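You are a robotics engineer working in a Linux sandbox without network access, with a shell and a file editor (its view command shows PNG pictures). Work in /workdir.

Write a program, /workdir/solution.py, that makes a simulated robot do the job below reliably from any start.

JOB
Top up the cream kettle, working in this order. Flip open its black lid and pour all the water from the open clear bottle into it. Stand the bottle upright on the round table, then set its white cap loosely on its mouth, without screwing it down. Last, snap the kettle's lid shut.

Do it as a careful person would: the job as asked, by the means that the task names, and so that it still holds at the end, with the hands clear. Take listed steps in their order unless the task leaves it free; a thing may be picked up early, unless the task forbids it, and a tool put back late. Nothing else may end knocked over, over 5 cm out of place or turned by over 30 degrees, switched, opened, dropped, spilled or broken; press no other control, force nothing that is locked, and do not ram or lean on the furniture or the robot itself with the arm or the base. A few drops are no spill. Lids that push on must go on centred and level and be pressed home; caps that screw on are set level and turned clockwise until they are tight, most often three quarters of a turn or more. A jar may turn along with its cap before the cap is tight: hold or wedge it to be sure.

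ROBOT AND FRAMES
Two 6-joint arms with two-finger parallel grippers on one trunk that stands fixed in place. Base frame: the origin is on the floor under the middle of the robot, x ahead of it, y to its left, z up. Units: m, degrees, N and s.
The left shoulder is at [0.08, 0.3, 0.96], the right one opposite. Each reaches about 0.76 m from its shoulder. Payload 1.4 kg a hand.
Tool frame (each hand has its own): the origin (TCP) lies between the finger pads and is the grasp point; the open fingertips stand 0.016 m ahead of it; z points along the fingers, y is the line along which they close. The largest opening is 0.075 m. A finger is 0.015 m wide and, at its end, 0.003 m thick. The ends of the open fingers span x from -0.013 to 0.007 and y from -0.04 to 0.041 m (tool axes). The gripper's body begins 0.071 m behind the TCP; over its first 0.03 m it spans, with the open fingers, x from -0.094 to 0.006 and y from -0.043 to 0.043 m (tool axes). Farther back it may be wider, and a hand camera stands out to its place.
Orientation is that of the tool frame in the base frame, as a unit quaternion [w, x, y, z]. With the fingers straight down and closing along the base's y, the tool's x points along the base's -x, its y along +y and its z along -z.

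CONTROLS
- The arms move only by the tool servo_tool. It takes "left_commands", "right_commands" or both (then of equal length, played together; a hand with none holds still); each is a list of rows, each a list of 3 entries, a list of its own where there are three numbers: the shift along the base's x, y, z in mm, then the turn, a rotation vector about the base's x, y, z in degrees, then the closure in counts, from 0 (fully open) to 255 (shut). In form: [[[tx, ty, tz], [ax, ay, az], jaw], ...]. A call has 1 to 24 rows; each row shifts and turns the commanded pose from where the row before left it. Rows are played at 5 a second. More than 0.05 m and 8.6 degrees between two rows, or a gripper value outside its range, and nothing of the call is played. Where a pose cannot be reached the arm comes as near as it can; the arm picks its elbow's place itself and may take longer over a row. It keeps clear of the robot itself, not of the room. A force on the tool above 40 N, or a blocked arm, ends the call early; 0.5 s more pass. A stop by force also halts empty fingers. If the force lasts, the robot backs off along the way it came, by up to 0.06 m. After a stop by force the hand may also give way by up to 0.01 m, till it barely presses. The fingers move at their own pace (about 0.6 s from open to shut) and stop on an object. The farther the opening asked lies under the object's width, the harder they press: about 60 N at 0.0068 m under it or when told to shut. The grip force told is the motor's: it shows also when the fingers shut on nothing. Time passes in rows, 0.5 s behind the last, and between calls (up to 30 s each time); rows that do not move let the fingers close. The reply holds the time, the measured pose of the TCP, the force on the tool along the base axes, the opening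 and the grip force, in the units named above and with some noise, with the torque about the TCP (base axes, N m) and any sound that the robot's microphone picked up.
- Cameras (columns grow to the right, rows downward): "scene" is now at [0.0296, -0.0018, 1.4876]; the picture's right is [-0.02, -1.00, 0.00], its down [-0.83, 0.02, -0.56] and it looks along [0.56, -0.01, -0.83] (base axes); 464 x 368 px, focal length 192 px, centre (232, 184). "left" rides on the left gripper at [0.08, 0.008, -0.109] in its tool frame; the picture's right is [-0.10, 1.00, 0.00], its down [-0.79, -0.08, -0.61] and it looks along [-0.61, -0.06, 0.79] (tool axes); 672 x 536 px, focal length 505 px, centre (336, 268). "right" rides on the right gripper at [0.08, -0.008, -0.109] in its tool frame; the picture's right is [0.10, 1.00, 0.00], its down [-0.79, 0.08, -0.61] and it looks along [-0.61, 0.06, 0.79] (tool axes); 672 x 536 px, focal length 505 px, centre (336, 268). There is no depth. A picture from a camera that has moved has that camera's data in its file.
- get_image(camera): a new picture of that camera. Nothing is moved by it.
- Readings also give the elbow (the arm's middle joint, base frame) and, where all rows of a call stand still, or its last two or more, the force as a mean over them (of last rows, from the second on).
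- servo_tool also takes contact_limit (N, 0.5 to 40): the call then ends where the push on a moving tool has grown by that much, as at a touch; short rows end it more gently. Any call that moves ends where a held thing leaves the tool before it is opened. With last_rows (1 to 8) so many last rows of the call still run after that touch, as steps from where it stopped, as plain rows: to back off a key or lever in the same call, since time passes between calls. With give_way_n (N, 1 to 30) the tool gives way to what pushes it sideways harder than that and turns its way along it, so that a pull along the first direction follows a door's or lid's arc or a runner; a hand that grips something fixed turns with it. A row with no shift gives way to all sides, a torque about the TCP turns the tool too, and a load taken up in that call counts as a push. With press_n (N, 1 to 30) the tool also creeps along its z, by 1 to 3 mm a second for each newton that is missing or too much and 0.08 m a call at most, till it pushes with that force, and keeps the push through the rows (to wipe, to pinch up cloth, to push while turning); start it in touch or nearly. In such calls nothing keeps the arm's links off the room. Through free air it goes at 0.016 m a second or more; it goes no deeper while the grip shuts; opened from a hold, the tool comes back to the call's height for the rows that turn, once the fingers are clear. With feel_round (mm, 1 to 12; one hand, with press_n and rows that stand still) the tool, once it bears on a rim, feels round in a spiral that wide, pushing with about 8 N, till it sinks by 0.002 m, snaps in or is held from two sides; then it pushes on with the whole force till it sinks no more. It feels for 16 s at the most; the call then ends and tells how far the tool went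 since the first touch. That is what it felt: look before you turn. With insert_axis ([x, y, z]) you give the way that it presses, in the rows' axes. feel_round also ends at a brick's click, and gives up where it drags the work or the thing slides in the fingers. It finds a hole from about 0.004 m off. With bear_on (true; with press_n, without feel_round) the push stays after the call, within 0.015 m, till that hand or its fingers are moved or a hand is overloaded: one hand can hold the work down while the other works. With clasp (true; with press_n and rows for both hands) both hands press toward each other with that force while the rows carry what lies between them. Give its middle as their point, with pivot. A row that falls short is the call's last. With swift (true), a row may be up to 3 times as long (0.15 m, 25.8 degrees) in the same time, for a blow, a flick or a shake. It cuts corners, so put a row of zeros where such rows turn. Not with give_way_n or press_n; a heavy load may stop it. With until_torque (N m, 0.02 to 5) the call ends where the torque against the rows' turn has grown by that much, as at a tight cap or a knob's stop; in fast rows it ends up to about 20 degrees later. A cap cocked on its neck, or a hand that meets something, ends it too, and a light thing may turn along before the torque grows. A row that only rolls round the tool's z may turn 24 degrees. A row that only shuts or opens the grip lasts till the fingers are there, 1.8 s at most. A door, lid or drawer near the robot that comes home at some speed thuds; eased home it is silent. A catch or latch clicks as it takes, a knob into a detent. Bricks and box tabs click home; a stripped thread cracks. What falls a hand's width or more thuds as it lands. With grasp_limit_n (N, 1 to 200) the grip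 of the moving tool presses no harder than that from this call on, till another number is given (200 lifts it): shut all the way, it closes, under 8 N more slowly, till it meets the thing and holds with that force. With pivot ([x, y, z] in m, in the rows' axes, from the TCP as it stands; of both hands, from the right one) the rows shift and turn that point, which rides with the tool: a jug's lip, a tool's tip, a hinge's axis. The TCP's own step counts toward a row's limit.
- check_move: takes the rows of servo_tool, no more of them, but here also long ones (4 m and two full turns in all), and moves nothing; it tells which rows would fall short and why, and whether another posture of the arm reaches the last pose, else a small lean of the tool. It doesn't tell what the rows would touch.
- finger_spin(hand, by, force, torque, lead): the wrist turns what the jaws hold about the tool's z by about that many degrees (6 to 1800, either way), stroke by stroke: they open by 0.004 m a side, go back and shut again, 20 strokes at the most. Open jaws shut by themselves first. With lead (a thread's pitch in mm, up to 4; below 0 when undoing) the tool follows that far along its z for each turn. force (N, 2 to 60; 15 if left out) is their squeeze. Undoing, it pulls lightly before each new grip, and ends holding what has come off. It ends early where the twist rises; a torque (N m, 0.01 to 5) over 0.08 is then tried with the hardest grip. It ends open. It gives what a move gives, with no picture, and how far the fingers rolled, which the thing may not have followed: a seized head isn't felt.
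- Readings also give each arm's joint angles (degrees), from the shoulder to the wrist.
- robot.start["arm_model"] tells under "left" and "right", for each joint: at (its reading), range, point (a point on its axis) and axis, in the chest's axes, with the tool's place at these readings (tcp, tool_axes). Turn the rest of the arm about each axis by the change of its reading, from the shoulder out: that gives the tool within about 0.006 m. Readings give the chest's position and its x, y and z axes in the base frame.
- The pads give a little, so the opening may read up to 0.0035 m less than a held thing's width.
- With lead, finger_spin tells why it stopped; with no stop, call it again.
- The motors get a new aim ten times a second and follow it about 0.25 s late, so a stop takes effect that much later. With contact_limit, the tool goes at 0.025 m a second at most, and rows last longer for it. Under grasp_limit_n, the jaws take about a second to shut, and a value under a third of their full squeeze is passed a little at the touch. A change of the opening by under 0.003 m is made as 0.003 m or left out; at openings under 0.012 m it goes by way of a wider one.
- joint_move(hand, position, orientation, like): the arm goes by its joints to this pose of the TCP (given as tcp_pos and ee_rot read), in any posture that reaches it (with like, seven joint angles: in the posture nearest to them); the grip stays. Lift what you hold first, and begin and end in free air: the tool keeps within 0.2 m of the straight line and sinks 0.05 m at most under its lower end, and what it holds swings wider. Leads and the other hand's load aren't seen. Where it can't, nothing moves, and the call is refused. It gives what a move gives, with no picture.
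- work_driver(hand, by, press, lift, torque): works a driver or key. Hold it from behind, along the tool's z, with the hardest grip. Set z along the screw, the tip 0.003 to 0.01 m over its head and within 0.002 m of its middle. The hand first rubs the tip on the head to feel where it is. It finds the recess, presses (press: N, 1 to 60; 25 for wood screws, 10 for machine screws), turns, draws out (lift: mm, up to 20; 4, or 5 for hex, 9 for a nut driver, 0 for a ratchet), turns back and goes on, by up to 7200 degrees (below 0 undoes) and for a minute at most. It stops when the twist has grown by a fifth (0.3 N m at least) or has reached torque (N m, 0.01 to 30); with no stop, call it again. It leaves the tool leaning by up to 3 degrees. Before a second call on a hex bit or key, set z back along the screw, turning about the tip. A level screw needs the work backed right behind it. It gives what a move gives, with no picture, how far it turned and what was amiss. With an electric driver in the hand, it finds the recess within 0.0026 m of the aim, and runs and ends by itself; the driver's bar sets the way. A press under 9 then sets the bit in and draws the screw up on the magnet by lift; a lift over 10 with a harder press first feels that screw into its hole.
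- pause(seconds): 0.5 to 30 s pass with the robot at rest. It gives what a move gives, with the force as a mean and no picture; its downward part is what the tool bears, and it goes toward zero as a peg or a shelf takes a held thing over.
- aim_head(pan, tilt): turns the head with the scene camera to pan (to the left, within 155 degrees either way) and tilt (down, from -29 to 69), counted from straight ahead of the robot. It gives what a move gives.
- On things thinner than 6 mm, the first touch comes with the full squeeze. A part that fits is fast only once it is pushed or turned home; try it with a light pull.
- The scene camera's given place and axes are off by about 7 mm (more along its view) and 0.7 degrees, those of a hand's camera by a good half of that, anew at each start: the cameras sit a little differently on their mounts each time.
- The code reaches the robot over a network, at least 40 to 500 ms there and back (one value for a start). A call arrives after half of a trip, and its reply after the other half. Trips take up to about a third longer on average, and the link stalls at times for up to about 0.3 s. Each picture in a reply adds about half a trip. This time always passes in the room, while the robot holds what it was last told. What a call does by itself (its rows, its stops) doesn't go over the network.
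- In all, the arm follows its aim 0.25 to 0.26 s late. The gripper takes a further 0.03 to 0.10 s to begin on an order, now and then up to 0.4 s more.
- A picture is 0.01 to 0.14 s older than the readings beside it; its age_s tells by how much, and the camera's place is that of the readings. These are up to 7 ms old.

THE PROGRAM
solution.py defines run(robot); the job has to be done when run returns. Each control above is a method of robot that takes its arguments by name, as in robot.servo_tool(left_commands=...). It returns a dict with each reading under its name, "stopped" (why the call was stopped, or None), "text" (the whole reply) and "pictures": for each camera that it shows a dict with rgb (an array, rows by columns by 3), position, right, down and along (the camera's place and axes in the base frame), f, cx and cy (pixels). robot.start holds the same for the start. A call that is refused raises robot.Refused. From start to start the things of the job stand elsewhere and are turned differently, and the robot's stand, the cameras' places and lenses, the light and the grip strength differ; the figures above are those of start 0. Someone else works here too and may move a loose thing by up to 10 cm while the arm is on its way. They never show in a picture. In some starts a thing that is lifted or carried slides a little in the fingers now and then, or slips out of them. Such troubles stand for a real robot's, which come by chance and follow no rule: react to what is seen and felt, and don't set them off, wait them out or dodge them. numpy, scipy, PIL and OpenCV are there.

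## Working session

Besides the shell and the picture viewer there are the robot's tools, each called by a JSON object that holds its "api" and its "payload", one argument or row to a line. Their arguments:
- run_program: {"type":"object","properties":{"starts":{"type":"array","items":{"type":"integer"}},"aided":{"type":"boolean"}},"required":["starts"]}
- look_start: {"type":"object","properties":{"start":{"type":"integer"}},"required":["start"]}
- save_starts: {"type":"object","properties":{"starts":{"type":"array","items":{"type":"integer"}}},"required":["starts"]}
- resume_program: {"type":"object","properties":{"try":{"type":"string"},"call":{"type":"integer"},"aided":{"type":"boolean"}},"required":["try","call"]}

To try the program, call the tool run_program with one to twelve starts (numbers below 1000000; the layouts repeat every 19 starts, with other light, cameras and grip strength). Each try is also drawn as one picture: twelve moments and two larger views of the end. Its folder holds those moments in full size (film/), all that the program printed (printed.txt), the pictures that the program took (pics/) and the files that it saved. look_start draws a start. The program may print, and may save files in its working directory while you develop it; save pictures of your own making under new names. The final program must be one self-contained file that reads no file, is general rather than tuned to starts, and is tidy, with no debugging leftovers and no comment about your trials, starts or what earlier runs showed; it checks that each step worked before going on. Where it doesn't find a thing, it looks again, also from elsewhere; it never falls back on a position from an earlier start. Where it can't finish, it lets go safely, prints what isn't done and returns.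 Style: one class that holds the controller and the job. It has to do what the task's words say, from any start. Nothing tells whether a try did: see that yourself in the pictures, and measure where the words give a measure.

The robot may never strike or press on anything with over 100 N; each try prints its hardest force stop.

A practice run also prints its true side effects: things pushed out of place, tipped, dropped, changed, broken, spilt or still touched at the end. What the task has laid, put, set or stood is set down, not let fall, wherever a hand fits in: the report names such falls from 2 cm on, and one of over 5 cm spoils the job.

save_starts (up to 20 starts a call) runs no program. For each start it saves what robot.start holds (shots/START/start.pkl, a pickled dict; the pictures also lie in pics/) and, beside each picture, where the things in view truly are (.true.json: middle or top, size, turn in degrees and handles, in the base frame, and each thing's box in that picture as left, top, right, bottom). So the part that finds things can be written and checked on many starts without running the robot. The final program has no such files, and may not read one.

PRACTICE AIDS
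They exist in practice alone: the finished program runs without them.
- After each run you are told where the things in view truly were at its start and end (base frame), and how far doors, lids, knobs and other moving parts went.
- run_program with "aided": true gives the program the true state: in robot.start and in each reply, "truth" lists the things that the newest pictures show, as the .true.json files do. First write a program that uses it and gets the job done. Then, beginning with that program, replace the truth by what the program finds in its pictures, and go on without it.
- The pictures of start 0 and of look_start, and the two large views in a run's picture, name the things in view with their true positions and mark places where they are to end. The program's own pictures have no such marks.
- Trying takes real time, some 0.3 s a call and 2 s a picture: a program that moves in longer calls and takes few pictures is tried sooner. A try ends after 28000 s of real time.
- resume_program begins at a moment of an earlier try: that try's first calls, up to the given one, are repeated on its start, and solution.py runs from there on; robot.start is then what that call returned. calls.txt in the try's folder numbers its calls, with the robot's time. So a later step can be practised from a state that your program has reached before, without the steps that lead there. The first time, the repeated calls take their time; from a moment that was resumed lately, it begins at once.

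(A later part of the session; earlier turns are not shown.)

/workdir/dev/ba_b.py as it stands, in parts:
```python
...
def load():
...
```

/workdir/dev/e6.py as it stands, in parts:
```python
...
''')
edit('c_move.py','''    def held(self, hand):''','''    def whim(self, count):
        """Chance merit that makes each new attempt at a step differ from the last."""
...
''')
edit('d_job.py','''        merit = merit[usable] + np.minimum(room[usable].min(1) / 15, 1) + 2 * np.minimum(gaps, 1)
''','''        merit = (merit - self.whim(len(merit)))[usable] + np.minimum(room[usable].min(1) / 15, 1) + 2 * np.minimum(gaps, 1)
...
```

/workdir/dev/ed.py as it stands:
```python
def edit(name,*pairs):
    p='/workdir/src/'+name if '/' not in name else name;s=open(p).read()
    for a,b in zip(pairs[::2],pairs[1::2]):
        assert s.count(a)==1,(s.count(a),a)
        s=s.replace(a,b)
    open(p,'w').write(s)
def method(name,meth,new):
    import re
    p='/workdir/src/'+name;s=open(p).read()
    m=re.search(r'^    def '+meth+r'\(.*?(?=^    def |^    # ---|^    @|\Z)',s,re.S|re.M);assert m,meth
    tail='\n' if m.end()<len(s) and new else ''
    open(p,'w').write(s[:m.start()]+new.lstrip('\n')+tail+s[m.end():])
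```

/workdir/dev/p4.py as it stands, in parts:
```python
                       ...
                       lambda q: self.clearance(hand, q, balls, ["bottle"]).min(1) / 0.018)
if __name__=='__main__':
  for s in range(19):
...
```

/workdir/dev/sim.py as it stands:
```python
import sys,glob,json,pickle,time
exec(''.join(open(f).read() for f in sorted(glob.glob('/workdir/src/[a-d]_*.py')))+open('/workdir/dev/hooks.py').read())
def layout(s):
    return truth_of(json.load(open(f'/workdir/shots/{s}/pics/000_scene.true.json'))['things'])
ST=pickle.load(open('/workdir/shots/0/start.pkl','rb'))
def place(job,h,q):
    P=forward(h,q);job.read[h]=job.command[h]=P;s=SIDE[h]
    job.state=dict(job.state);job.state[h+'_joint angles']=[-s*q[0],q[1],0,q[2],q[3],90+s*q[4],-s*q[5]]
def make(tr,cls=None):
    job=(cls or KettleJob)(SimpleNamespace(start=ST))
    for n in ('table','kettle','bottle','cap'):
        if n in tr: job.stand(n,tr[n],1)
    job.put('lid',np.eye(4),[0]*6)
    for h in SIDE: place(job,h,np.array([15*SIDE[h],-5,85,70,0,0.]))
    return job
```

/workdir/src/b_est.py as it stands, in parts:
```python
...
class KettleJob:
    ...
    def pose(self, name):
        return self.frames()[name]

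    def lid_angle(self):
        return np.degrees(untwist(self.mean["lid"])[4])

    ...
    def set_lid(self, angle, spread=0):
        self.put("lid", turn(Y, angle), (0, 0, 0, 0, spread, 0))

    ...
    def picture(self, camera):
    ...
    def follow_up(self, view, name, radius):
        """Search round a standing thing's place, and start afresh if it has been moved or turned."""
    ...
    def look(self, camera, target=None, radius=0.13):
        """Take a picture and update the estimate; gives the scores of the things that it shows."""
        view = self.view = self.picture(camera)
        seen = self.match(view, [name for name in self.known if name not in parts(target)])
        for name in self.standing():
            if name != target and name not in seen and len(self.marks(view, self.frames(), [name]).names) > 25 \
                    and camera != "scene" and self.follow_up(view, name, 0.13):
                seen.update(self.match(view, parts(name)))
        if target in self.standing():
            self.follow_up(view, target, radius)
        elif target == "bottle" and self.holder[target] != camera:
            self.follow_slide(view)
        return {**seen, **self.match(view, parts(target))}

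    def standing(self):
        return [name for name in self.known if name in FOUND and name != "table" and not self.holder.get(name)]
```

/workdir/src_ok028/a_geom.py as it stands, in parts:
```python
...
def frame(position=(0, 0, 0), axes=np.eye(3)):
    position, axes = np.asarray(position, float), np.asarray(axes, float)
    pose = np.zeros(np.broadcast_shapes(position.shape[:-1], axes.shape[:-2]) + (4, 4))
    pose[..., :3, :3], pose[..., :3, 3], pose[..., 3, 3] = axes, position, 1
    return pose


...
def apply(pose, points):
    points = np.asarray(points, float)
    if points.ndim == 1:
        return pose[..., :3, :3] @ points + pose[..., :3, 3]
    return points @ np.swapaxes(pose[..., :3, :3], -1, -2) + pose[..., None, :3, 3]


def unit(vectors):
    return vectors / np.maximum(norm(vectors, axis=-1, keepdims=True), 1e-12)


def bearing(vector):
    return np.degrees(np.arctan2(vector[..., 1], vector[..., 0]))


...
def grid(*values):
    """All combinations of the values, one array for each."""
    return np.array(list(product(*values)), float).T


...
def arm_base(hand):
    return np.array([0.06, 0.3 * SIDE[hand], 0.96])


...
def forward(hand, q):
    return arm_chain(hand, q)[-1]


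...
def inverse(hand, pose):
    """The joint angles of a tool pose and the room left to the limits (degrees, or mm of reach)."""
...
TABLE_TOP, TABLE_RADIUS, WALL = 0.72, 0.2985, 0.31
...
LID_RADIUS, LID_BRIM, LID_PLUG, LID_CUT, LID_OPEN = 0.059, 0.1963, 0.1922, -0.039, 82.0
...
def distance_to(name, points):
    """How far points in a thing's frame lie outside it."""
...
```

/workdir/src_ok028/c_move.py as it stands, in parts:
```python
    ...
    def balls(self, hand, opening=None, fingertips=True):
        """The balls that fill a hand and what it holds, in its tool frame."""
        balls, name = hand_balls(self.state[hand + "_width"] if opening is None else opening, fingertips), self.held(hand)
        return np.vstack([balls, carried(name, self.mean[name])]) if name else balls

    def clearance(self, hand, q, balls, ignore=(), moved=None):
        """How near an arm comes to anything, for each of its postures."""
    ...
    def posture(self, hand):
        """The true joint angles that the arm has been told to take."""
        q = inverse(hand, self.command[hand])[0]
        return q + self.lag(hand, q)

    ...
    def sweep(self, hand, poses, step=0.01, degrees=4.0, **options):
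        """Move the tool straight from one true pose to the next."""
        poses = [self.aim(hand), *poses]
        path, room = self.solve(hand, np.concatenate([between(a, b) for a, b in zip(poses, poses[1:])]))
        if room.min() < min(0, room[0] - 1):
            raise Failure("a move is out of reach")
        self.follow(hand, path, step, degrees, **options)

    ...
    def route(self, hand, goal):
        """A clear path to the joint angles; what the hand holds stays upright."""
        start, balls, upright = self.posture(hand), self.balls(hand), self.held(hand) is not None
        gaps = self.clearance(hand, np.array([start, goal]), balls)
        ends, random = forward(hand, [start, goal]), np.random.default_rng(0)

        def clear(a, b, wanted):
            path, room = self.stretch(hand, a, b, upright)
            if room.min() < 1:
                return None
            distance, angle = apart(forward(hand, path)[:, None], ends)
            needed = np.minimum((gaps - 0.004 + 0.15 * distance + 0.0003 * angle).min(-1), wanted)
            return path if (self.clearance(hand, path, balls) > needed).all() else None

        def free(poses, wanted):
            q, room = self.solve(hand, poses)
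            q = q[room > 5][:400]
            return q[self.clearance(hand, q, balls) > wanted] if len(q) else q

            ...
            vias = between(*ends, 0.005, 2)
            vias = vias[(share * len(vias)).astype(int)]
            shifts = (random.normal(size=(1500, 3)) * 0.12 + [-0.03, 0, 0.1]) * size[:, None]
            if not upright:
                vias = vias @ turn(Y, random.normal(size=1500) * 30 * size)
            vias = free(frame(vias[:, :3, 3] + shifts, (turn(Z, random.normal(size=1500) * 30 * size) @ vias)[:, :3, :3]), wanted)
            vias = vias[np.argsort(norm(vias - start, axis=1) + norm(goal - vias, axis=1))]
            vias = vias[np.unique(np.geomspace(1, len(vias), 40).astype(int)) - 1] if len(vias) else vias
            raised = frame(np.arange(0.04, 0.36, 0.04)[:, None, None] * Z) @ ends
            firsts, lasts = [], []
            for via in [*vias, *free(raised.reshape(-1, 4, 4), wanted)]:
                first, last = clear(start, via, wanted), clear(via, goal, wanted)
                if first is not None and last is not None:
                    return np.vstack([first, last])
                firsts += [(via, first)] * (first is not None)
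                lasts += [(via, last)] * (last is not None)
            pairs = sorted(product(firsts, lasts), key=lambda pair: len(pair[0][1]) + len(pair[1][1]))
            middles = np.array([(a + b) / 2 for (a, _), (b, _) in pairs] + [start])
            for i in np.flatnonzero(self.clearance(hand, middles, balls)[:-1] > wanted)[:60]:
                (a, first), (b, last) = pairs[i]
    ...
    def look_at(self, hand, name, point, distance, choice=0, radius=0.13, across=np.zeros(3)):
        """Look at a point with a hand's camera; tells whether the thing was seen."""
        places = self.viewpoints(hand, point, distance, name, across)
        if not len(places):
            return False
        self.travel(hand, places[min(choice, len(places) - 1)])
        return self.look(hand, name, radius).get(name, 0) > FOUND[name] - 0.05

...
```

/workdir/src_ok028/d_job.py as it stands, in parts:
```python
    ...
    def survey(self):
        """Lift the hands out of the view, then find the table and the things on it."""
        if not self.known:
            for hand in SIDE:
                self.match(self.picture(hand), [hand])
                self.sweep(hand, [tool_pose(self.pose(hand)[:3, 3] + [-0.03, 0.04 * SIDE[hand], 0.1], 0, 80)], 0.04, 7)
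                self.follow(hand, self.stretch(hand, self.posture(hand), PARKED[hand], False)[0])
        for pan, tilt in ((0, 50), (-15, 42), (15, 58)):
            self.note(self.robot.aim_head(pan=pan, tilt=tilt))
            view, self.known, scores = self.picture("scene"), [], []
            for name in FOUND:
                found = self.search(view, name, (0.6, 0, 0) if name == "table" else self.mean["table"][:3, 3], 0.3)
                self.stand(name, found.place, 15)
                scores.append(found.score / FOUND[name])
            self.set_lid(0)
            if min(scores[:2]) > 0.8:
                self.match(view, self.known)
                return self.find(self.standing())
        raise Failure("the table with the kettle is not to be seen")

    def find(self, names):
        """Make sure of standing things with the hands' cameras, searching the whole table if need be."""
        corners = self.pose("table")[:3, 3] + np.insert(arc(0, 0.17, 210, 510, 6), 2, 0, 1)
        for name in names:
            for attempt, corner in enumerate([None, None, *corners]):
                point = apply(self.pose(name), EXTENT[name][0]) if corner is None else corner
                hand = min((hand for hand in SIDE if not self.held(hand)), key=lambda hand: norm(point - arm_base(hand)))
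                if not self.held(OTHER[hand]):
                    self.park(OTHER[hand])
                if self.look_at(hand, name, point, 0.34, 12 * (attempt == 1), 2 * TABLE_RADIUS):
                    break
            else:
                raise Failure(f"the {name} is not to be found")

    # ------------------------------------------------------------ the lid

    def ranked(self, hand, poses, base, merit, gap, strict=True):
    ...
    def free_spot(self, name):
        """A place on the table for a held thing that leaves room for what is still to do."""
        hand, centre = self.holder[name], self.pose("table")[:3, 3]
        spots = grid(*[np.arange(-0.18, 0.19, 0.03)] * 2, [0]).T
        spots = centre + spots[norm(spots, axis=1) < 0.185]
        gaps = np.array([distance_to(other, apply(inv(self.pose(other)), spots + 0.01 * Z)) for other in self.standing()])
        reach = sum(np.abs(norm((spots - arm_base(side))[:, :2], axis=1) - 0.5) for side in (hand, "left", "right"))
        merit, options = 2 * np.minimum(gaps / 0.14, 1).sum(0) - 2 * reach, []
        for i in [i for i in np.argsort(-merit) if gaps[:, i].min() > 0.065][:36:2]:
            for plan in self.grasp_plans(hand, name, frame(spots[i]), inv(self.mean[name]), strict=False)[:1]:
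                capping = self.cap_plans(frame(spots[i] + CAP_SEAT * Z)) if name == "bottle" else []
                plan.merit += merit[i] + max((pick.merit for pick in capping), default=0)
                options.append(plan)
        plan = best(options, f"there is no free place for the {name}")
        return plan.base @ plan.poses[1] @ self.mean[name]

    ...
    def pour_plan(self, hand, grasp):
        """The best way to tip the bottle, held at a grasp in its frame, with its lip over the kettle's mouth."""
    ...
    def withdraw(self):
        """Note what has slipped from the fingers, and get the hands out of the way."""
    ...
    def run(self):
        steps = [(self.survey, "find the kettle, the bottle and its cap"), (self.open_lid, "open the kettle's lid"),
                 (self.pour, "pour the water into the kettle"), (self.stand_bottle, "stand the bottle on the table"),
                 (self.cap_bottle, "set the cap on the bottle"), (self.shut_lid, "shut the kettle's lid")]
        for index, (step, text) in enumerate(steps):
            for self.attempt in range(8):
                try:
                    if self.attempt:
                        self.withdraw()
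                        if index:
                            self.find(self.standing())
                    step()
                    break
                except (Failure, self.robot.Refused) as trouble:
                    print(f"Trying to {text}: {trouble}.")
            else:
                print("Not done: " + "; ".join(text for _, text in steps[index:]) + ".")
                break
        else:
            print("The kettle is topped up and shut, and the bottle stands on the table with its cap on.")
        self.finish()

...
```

```bash
cd /workdir/dev; python3 - <<'E'
from ed import *
edit('d_job.py','return self.find(self.standing())','return self.find()',
'''    def find(self, names):
        """Make sure of standing things''','''    def find(self):
        """Make sure of the standing things''','''        for name in names:
            for attempt, corner''','''        for name in self.standing():
            for attempt, corner''',
'''                        self.withdraw()
                        if index:
                            self.find(self.standing())
''','''                        self.withdraw()
                        if index:
                            self.find_again()
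''','''    # ------------------------------------------------------------ the lid
''','''    def find_again(self):
        """Anything may have been moved, so the head looks over the table before the hands go near."""
        view = self.picture("scene")
        for name in self.standing():
            self.follow_up(view, name, 2 * TABLE_RADIUS)
        self.find()

    # ------------------------------------------------------------ the lid
''')
E
cat > t15.py <<'E'
from sim import *
d=pickle.load(open('/workdir/runs/028_start36/state_pick_bottle48.pkl','rb'))
j=KettleJob.__new__(KettleJob);j.__dict__.update(d)
for a in range(4):
    j.attempt=a;t=time.time();p=j.pour_plan('right',inv(j.mean['bottle']));print(a,p and (p.merit,p.q[0],(p.base@p.poses[0])[:3,3]),time.time()-t)
    if p:
        t=time.time()
        try: r=j.route('right',p.q[0]);print(len(r))
        except Failure as e: print(e)
        print(time.time()-t)
print(j.posture('right'),j.pose('right')[:3,3],j.pose('kettle')[:3,3],j.clearance('right',np.array([j.posture('right')]),j.balls('right')))
E
python3 t15.py
```

```text
0 (np.float64(1.9871630729666114), array([ 61.438,  60.977,  51.998,   7.515, -59.719,  26.866]), array([0.479, 0.191, 0.925])) 0.7445635795593262
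the right hand has no clear way
0.9771230220794678
1 (np.float64(1.977056182163696), array([ 61.347,  63.329,  47.269,  10.591, -60.395,  27.674]), array([0.483, 0.194, 0.925])) 0.7080342769622803
the right hand has no clear way
0.94893479347229
2 (np.float64(1.9110483781234033), array([ 61.176,  54.876,  64.6  ,  -2.618, -55.507,  22.568]), array([0.472, 0.186, 0.925])) 0.7673394680023193
49
0.9677963256835938
3 (np.float64(2.124404840130585), array([ 59.707,  52.154,  70.989, -10.81 , -47.679,  16.81 ]), array([0.477, 0.189, 0.925])) 0.7472000122070312
the right hand has no clear way
1.070302963256836
[ 13.814  57.153  75.826 -28.03   -0.142  -0.09 ] [ 0.721 -0.137  0.85 ] [0.56  0.087 0.72 ] [0.053]
```

View /workdir/runs/028_start36/film.png

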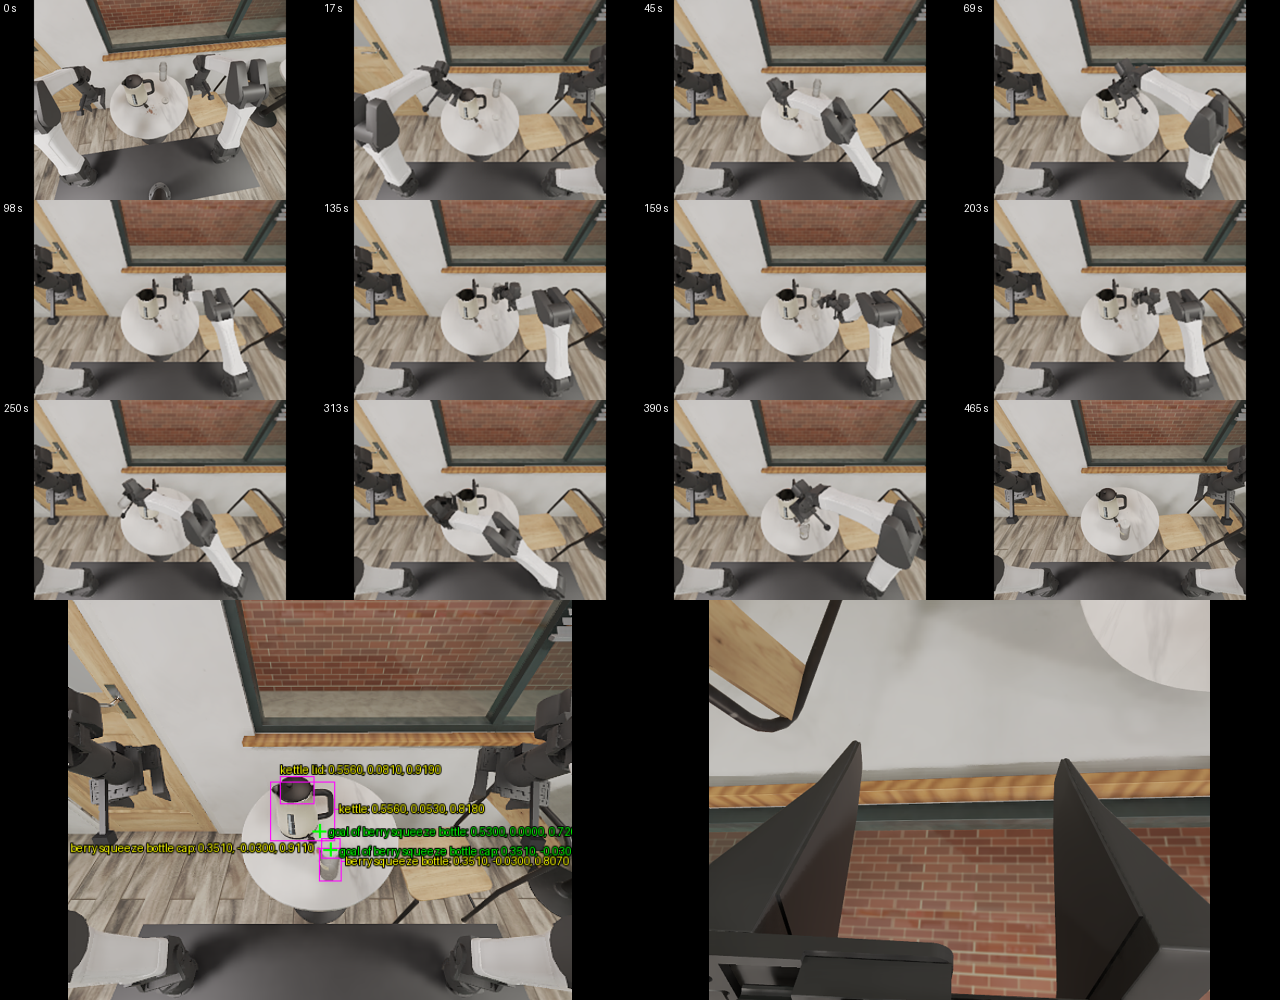

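```bash
cd /workdir/dev; python3 - <<'E'
from ed import *
edit('c_move.py','''            raised = frame(np.arange(0.04, 0.36, 0.04)[:, None, None] * Z) @ ends
            firsts, lasts = [], []
            for via in [*vias, *free(raised.reshape(-1, 4, 4), wanted)]:
''','''            firsts, lasts = [], []
            for via in [*vias, *free(drawn_in, wanted)]:
''','''        ends, random = forward(hand, [start, goal]), np.random.default_rng(0)
''','''        ends, random = forward(hand, [start, goal]), np.random.default_rng(self.attempt)
        up, back = grid(np.arange(0.04, 0.36, 0.05), (0, 0.1, 0.2))[..., None, None]
        drawn_in = (frame(up * Z + back * unit((arm_base(hand) - ends[:, :3, 3]) * [1, 1, 0])) @ ends).reshape(-1, 4, 4)
''')
edit('d_job.py','''        spots = grid(*[np.arange(-0.18, 0.19, 0.03)] * 2, [0]).T
        spots = centre + spots[norm(spots, axis=1) < 0.185]
''','''        spots = grid(*[np.linspace(-0.165, 0.165, 12)] * 2, [0]).T
        spots = centre + spots[norm(spots, axis=1) < 0.19]
''')
E
python3 t15.py
cat > fake.py <<'E'
"""kinematic dry run: fake.py first last [perturb]"""
from sim import *
class Fake(KettleJob):
    def lag(s,hand,q): return 0*q
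    def weigh(s,hand): return 0
    def wait(s,t): pass
    def survey(s): pass
    def find_again(s): s.find()
    def play(s,hand,commands,**k):
        for c in commands[::3]:
            s.minroom=min(s.minroom,inverse(hand,c)[1])
        place(s,hand,inverse(hand,commands[-1])[0])
    def grip(s,hand,opening,force=200):
        w=opening if opening else {20:.023,30:.0616,10:.0536}.get(force,0);s.state[hand+'_width']=w;return w
    def look(s,camera,target=None,radius=0): return {n:1. for n in s.known}
    def lid_is_open(s,hand):
        s.look_at(hand,'kettle',apply(s.pose('kettle'),.17*Z),.33)
        s.set_lid(LID_OPEN*(s.phase!='shut2'));s.phase=s.phase.replace('shut1','shut2');return s.lid_angle()>0
    def shut_lid(s): s.phase='shut1';super().shut_lid()
    def lower(s,name,pl): s.sweep(s.holder[name],[frame((pl-s.pose(name))[:3,3])@s.pose(s.holder[name])])
def variant(k,perturb):
    tr=layout(k%19);rng=np.random.default_rng(k)
    while perturb and k>=19:
        n=rng.choice(['kettle','bottle','cap']);t=dict(tr);a=rng.uniform(0,6.28);d=rng.uniform(.04,.1)
        t[n]=frame([d*np.cos(a),d*np.sin(a),0])@t[n]
        D=lambda a,b:distance_to(a,apply(inv(t[a]),t[b][:3,3]+.03*Z))
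        if norm((t[n]-t['table'])[:2,3])<(.21 if n=='kettle' else .26) and D('kettle','bottle')>.05 and D('kettle','cap')>.045 and D('bottle','cap')>.045: return t,n
    return tr,''
if __name__=='__main__':
  import io,contextlib
  for k in eval(sys.argv[1]):
    tr,n=variant(k,1);j=make(tr,Fake);j.phase='';j.minroom=99;j.robot.Refused=KeyboardInterrupt;t=time.process_time();o=io.StringIO()
    with contextlib.redirect_stdout(o): j.run()
    L=o.getvalue().strip().split('\n');ok=L[-1].startswith('The kettle is')
    print('ok  ' if ok else 'FAIL',k,n,'%.0fs'%(time.process_time()-t),'room %.0f'%j.minroom,*[tr[x][:2,3].round(2) for x in('kettle','bottle','cap')],round(bearing(tr['kettle'][:2,0])),{l[10:]:L.count(l) for l in L if l.startswith('Trying')},flush=True)
E
export OMP_NUM_THREADS=1; timeout 540 python3 fake.py 'range(0,120,2)' > /tmp/p0.txt 2>&1 & timeout 540 python3 fake.py 'range(1,120,2)' > /tmp/p1.txt 2>&1; wait; cat /tmp/p0.txt /tmp/p1.txt | wc -l; grep -hv "{}" /tmp/p0.txt /tmp/p1.txt | sort -k2n | cut -c1-330
```

```text
0 (np.float64(1.9871630729666114), array([ 61.438,  60.977,  51.998,   7.515, -59.719,  26.866]), array([0.479, 0.191, 0.925])) 0.7099575996398926
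50
0.9445269107818604
1 (np.float64(1.977056182163696), array([ 61.347,  63.329,  47.269,  10.591, -60.395,  27.674]), array([0.483, 0.194, 0.925])) 0.6869151592254639
53
0.9964828491210938
2 (np.float64(1.9110483781234033), array([ 61.176,  54.876,  64.6  ,  -2.618, -55.507,  22.568]), array([0.472, 0.186, 0.925])) 0.738088846206665
65
0.9428303241729736
3 (np.float64(2.124404840130585), array([ 59.707,  52.154,  70.989, -10.81 , -47.679,  16.81 ]), array([0.477, 0.189, 0.925])) 0.7185394763946533
65
0.9687631130218506
[ 13.814  57.153  75.826 -28.03   -0.142  -0.09 ] [ 0.721 -0.137  0.85 ] [0.56  0.087 0.72 ] [0.053]
101
ok   4  21s room 12 [0.48 0.12] [ 0.46 -0.15] [ 0.37 -0.2 ] -118 {'stand the bottle on the table: the left hand has no clear way.': 3}
FAIL 23 kettle 50s room 7 [0.45 0.08] [ 0.46 -0.15] [ 0.37 -0.2 ] -118 {'pour the water into the kettle: the left hand has no clear way.': 3, 'stand the bottle on the table: the left hand has no clear way.': 8}
ok   42 bottle 21s room 9 [0.48 0.12] [ 0.47 -0.24] [ 0.37 -0.2 ] -118 {'stand the bottle on the table: the left hand has no clear way.': 3}
ok   61 bottle 24s room 8 [0.48 0.12] [ 0.47 -0.23] [ 0.37 -0.2 ] -118 {'stand the bottle on the table: the left hand has no clear way.': 3}
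ok   80 kettle 25s room 9 [0.48 0.07] [ 0.46 -0.15] [ 0.37 -0.2 ] -118 {'pour the water into the kettle: the left hand has no clear way.': 1, 'stand the bottle on the table: the left hand has no clear way.': 3}
FAIL 83 cap 13s room 12 [0.49 0.06] [ 0.61 -0.19] [ 0.54 -0.14] 16 {'set the cap on the bottle: the cap is out of reach.': 8}
```

```bash
cd /workdir; ls; wc -l src/*.py; cat dev/build.py; cat dev/fake.py
```

```text
dev
pics
runs
shots
solution.py
src
src_ok023
src_ok028
src_old1
src_old2
start0
tab.py
  414 src/a_geom.py
  391 src/b_est.py
  258 src/c_move.py
  528 src/d_job.py
 1591 total
import sys,glob
src=''.join(open(f).read() for f in sorted(glob.glob('/workdir/src/[a-d]_*.py')))
if len(sys.argv)>1: src+=open('/workdir/dev/hooks.py').read()+open(sys.argv[1]).read()
else: src+='\n\ndef run(robot):\n    KettleJob(robot).run()\n'
open('/workdir/solution.py','w').write(src);compile(src,'solution.py','exec')
"""kinematic dry run: fake.py first last [perturb]"""
from sim import *
class Fake(KettleJob):
    def lag(s,hand,q): return 0*q
    def weigh(s,hand): return 0
    def wait(s,t): pass
    def survey(s): pass
    def find_again(s): s.find()
    def play(s,hand,commands,**k):
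        for c in commands[::3]:
            s.minroom=min(s.minroom,inverse(hand,c)[1])
        place(s,hand,inverse(hand,commands[-1])[0])
    def grip(s,hand,opening,force=200):
        w=opening if opening else {20:.023,30:.0616,10:.0536}.get(force,0);s.state[hand+'_width']=w;return w
    def look(s,camera,target=None,radius=0): return {n:1. for n in s.known}
    def lid_is_open(s,hand):
        s.look_at(hand,'kettle',apply(s.pose('kettle'),.17*Z),.33)
        s.set_lid(LID_OPEN*(s.phase!='shut2'));s.phase=s.phase.replace('shut1','shut2');return s.lid_angle()>0
    def shut_lid(s): s.phase='shut1';super().shut_lid()
    def lower(s,name,pl): s.sweep(s.holder[name],[frame((pl-s.pose(name))[:3,3])@s.pose(s.holder[name])])
def variant(k,perturb):
    tr=layout(k%19);rng=np.random.default_rng(k)
    while perturb and k>=19:
        n=rng.choice(['kettle','bottle','cap']);t=dict(tr);a=rng.uniform(0,6.28);d=rng.uniform(.04,.1)
        t[n]=frame([d*np.cos(a),d*np.sin(a),0])@t[n]
        D=lambda a,b:distance_to(a,apply(inv(t[a]),t[b][:3,3]+.03*Z))
        if norm((t[n]-t['table'])[:2,3])<(.21 if n=='kettle' else .26) and D('kettle','bottle')>.05 and D('kettle','cap')>.045 and D('bottle','cap')>.045: return t,n
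    return tr,''
if __name__=='__main__':
  import io,contextlib
  for k in eval(sys.argv[1]):
    tr,n=variant(k,1);j=make(tr,Fake);j.phase='';j.minroom=99;j.robot.Refused=KeyboardInterrupt;t=time.process_time();o=io.StringIO()
    with contextlib.redirect_stdout(o): j.run()
    L=o.getvalue().strip().split('\n');ok=L[-1].startswith('The kettle is')
    print('ok  ' if ok else 'FAIL',k,n,'%.0fs'%(time.process_time()-t),'room %.0f'%j.minroom,*[tr[x][:2,3].round(2) for x in('kettle','bottle','cap')],round(bearing(tr['kettle'][:2,0])),{l[10:]:L.count(l) for l in L if l.startswith('Trying')},flush=True)
```

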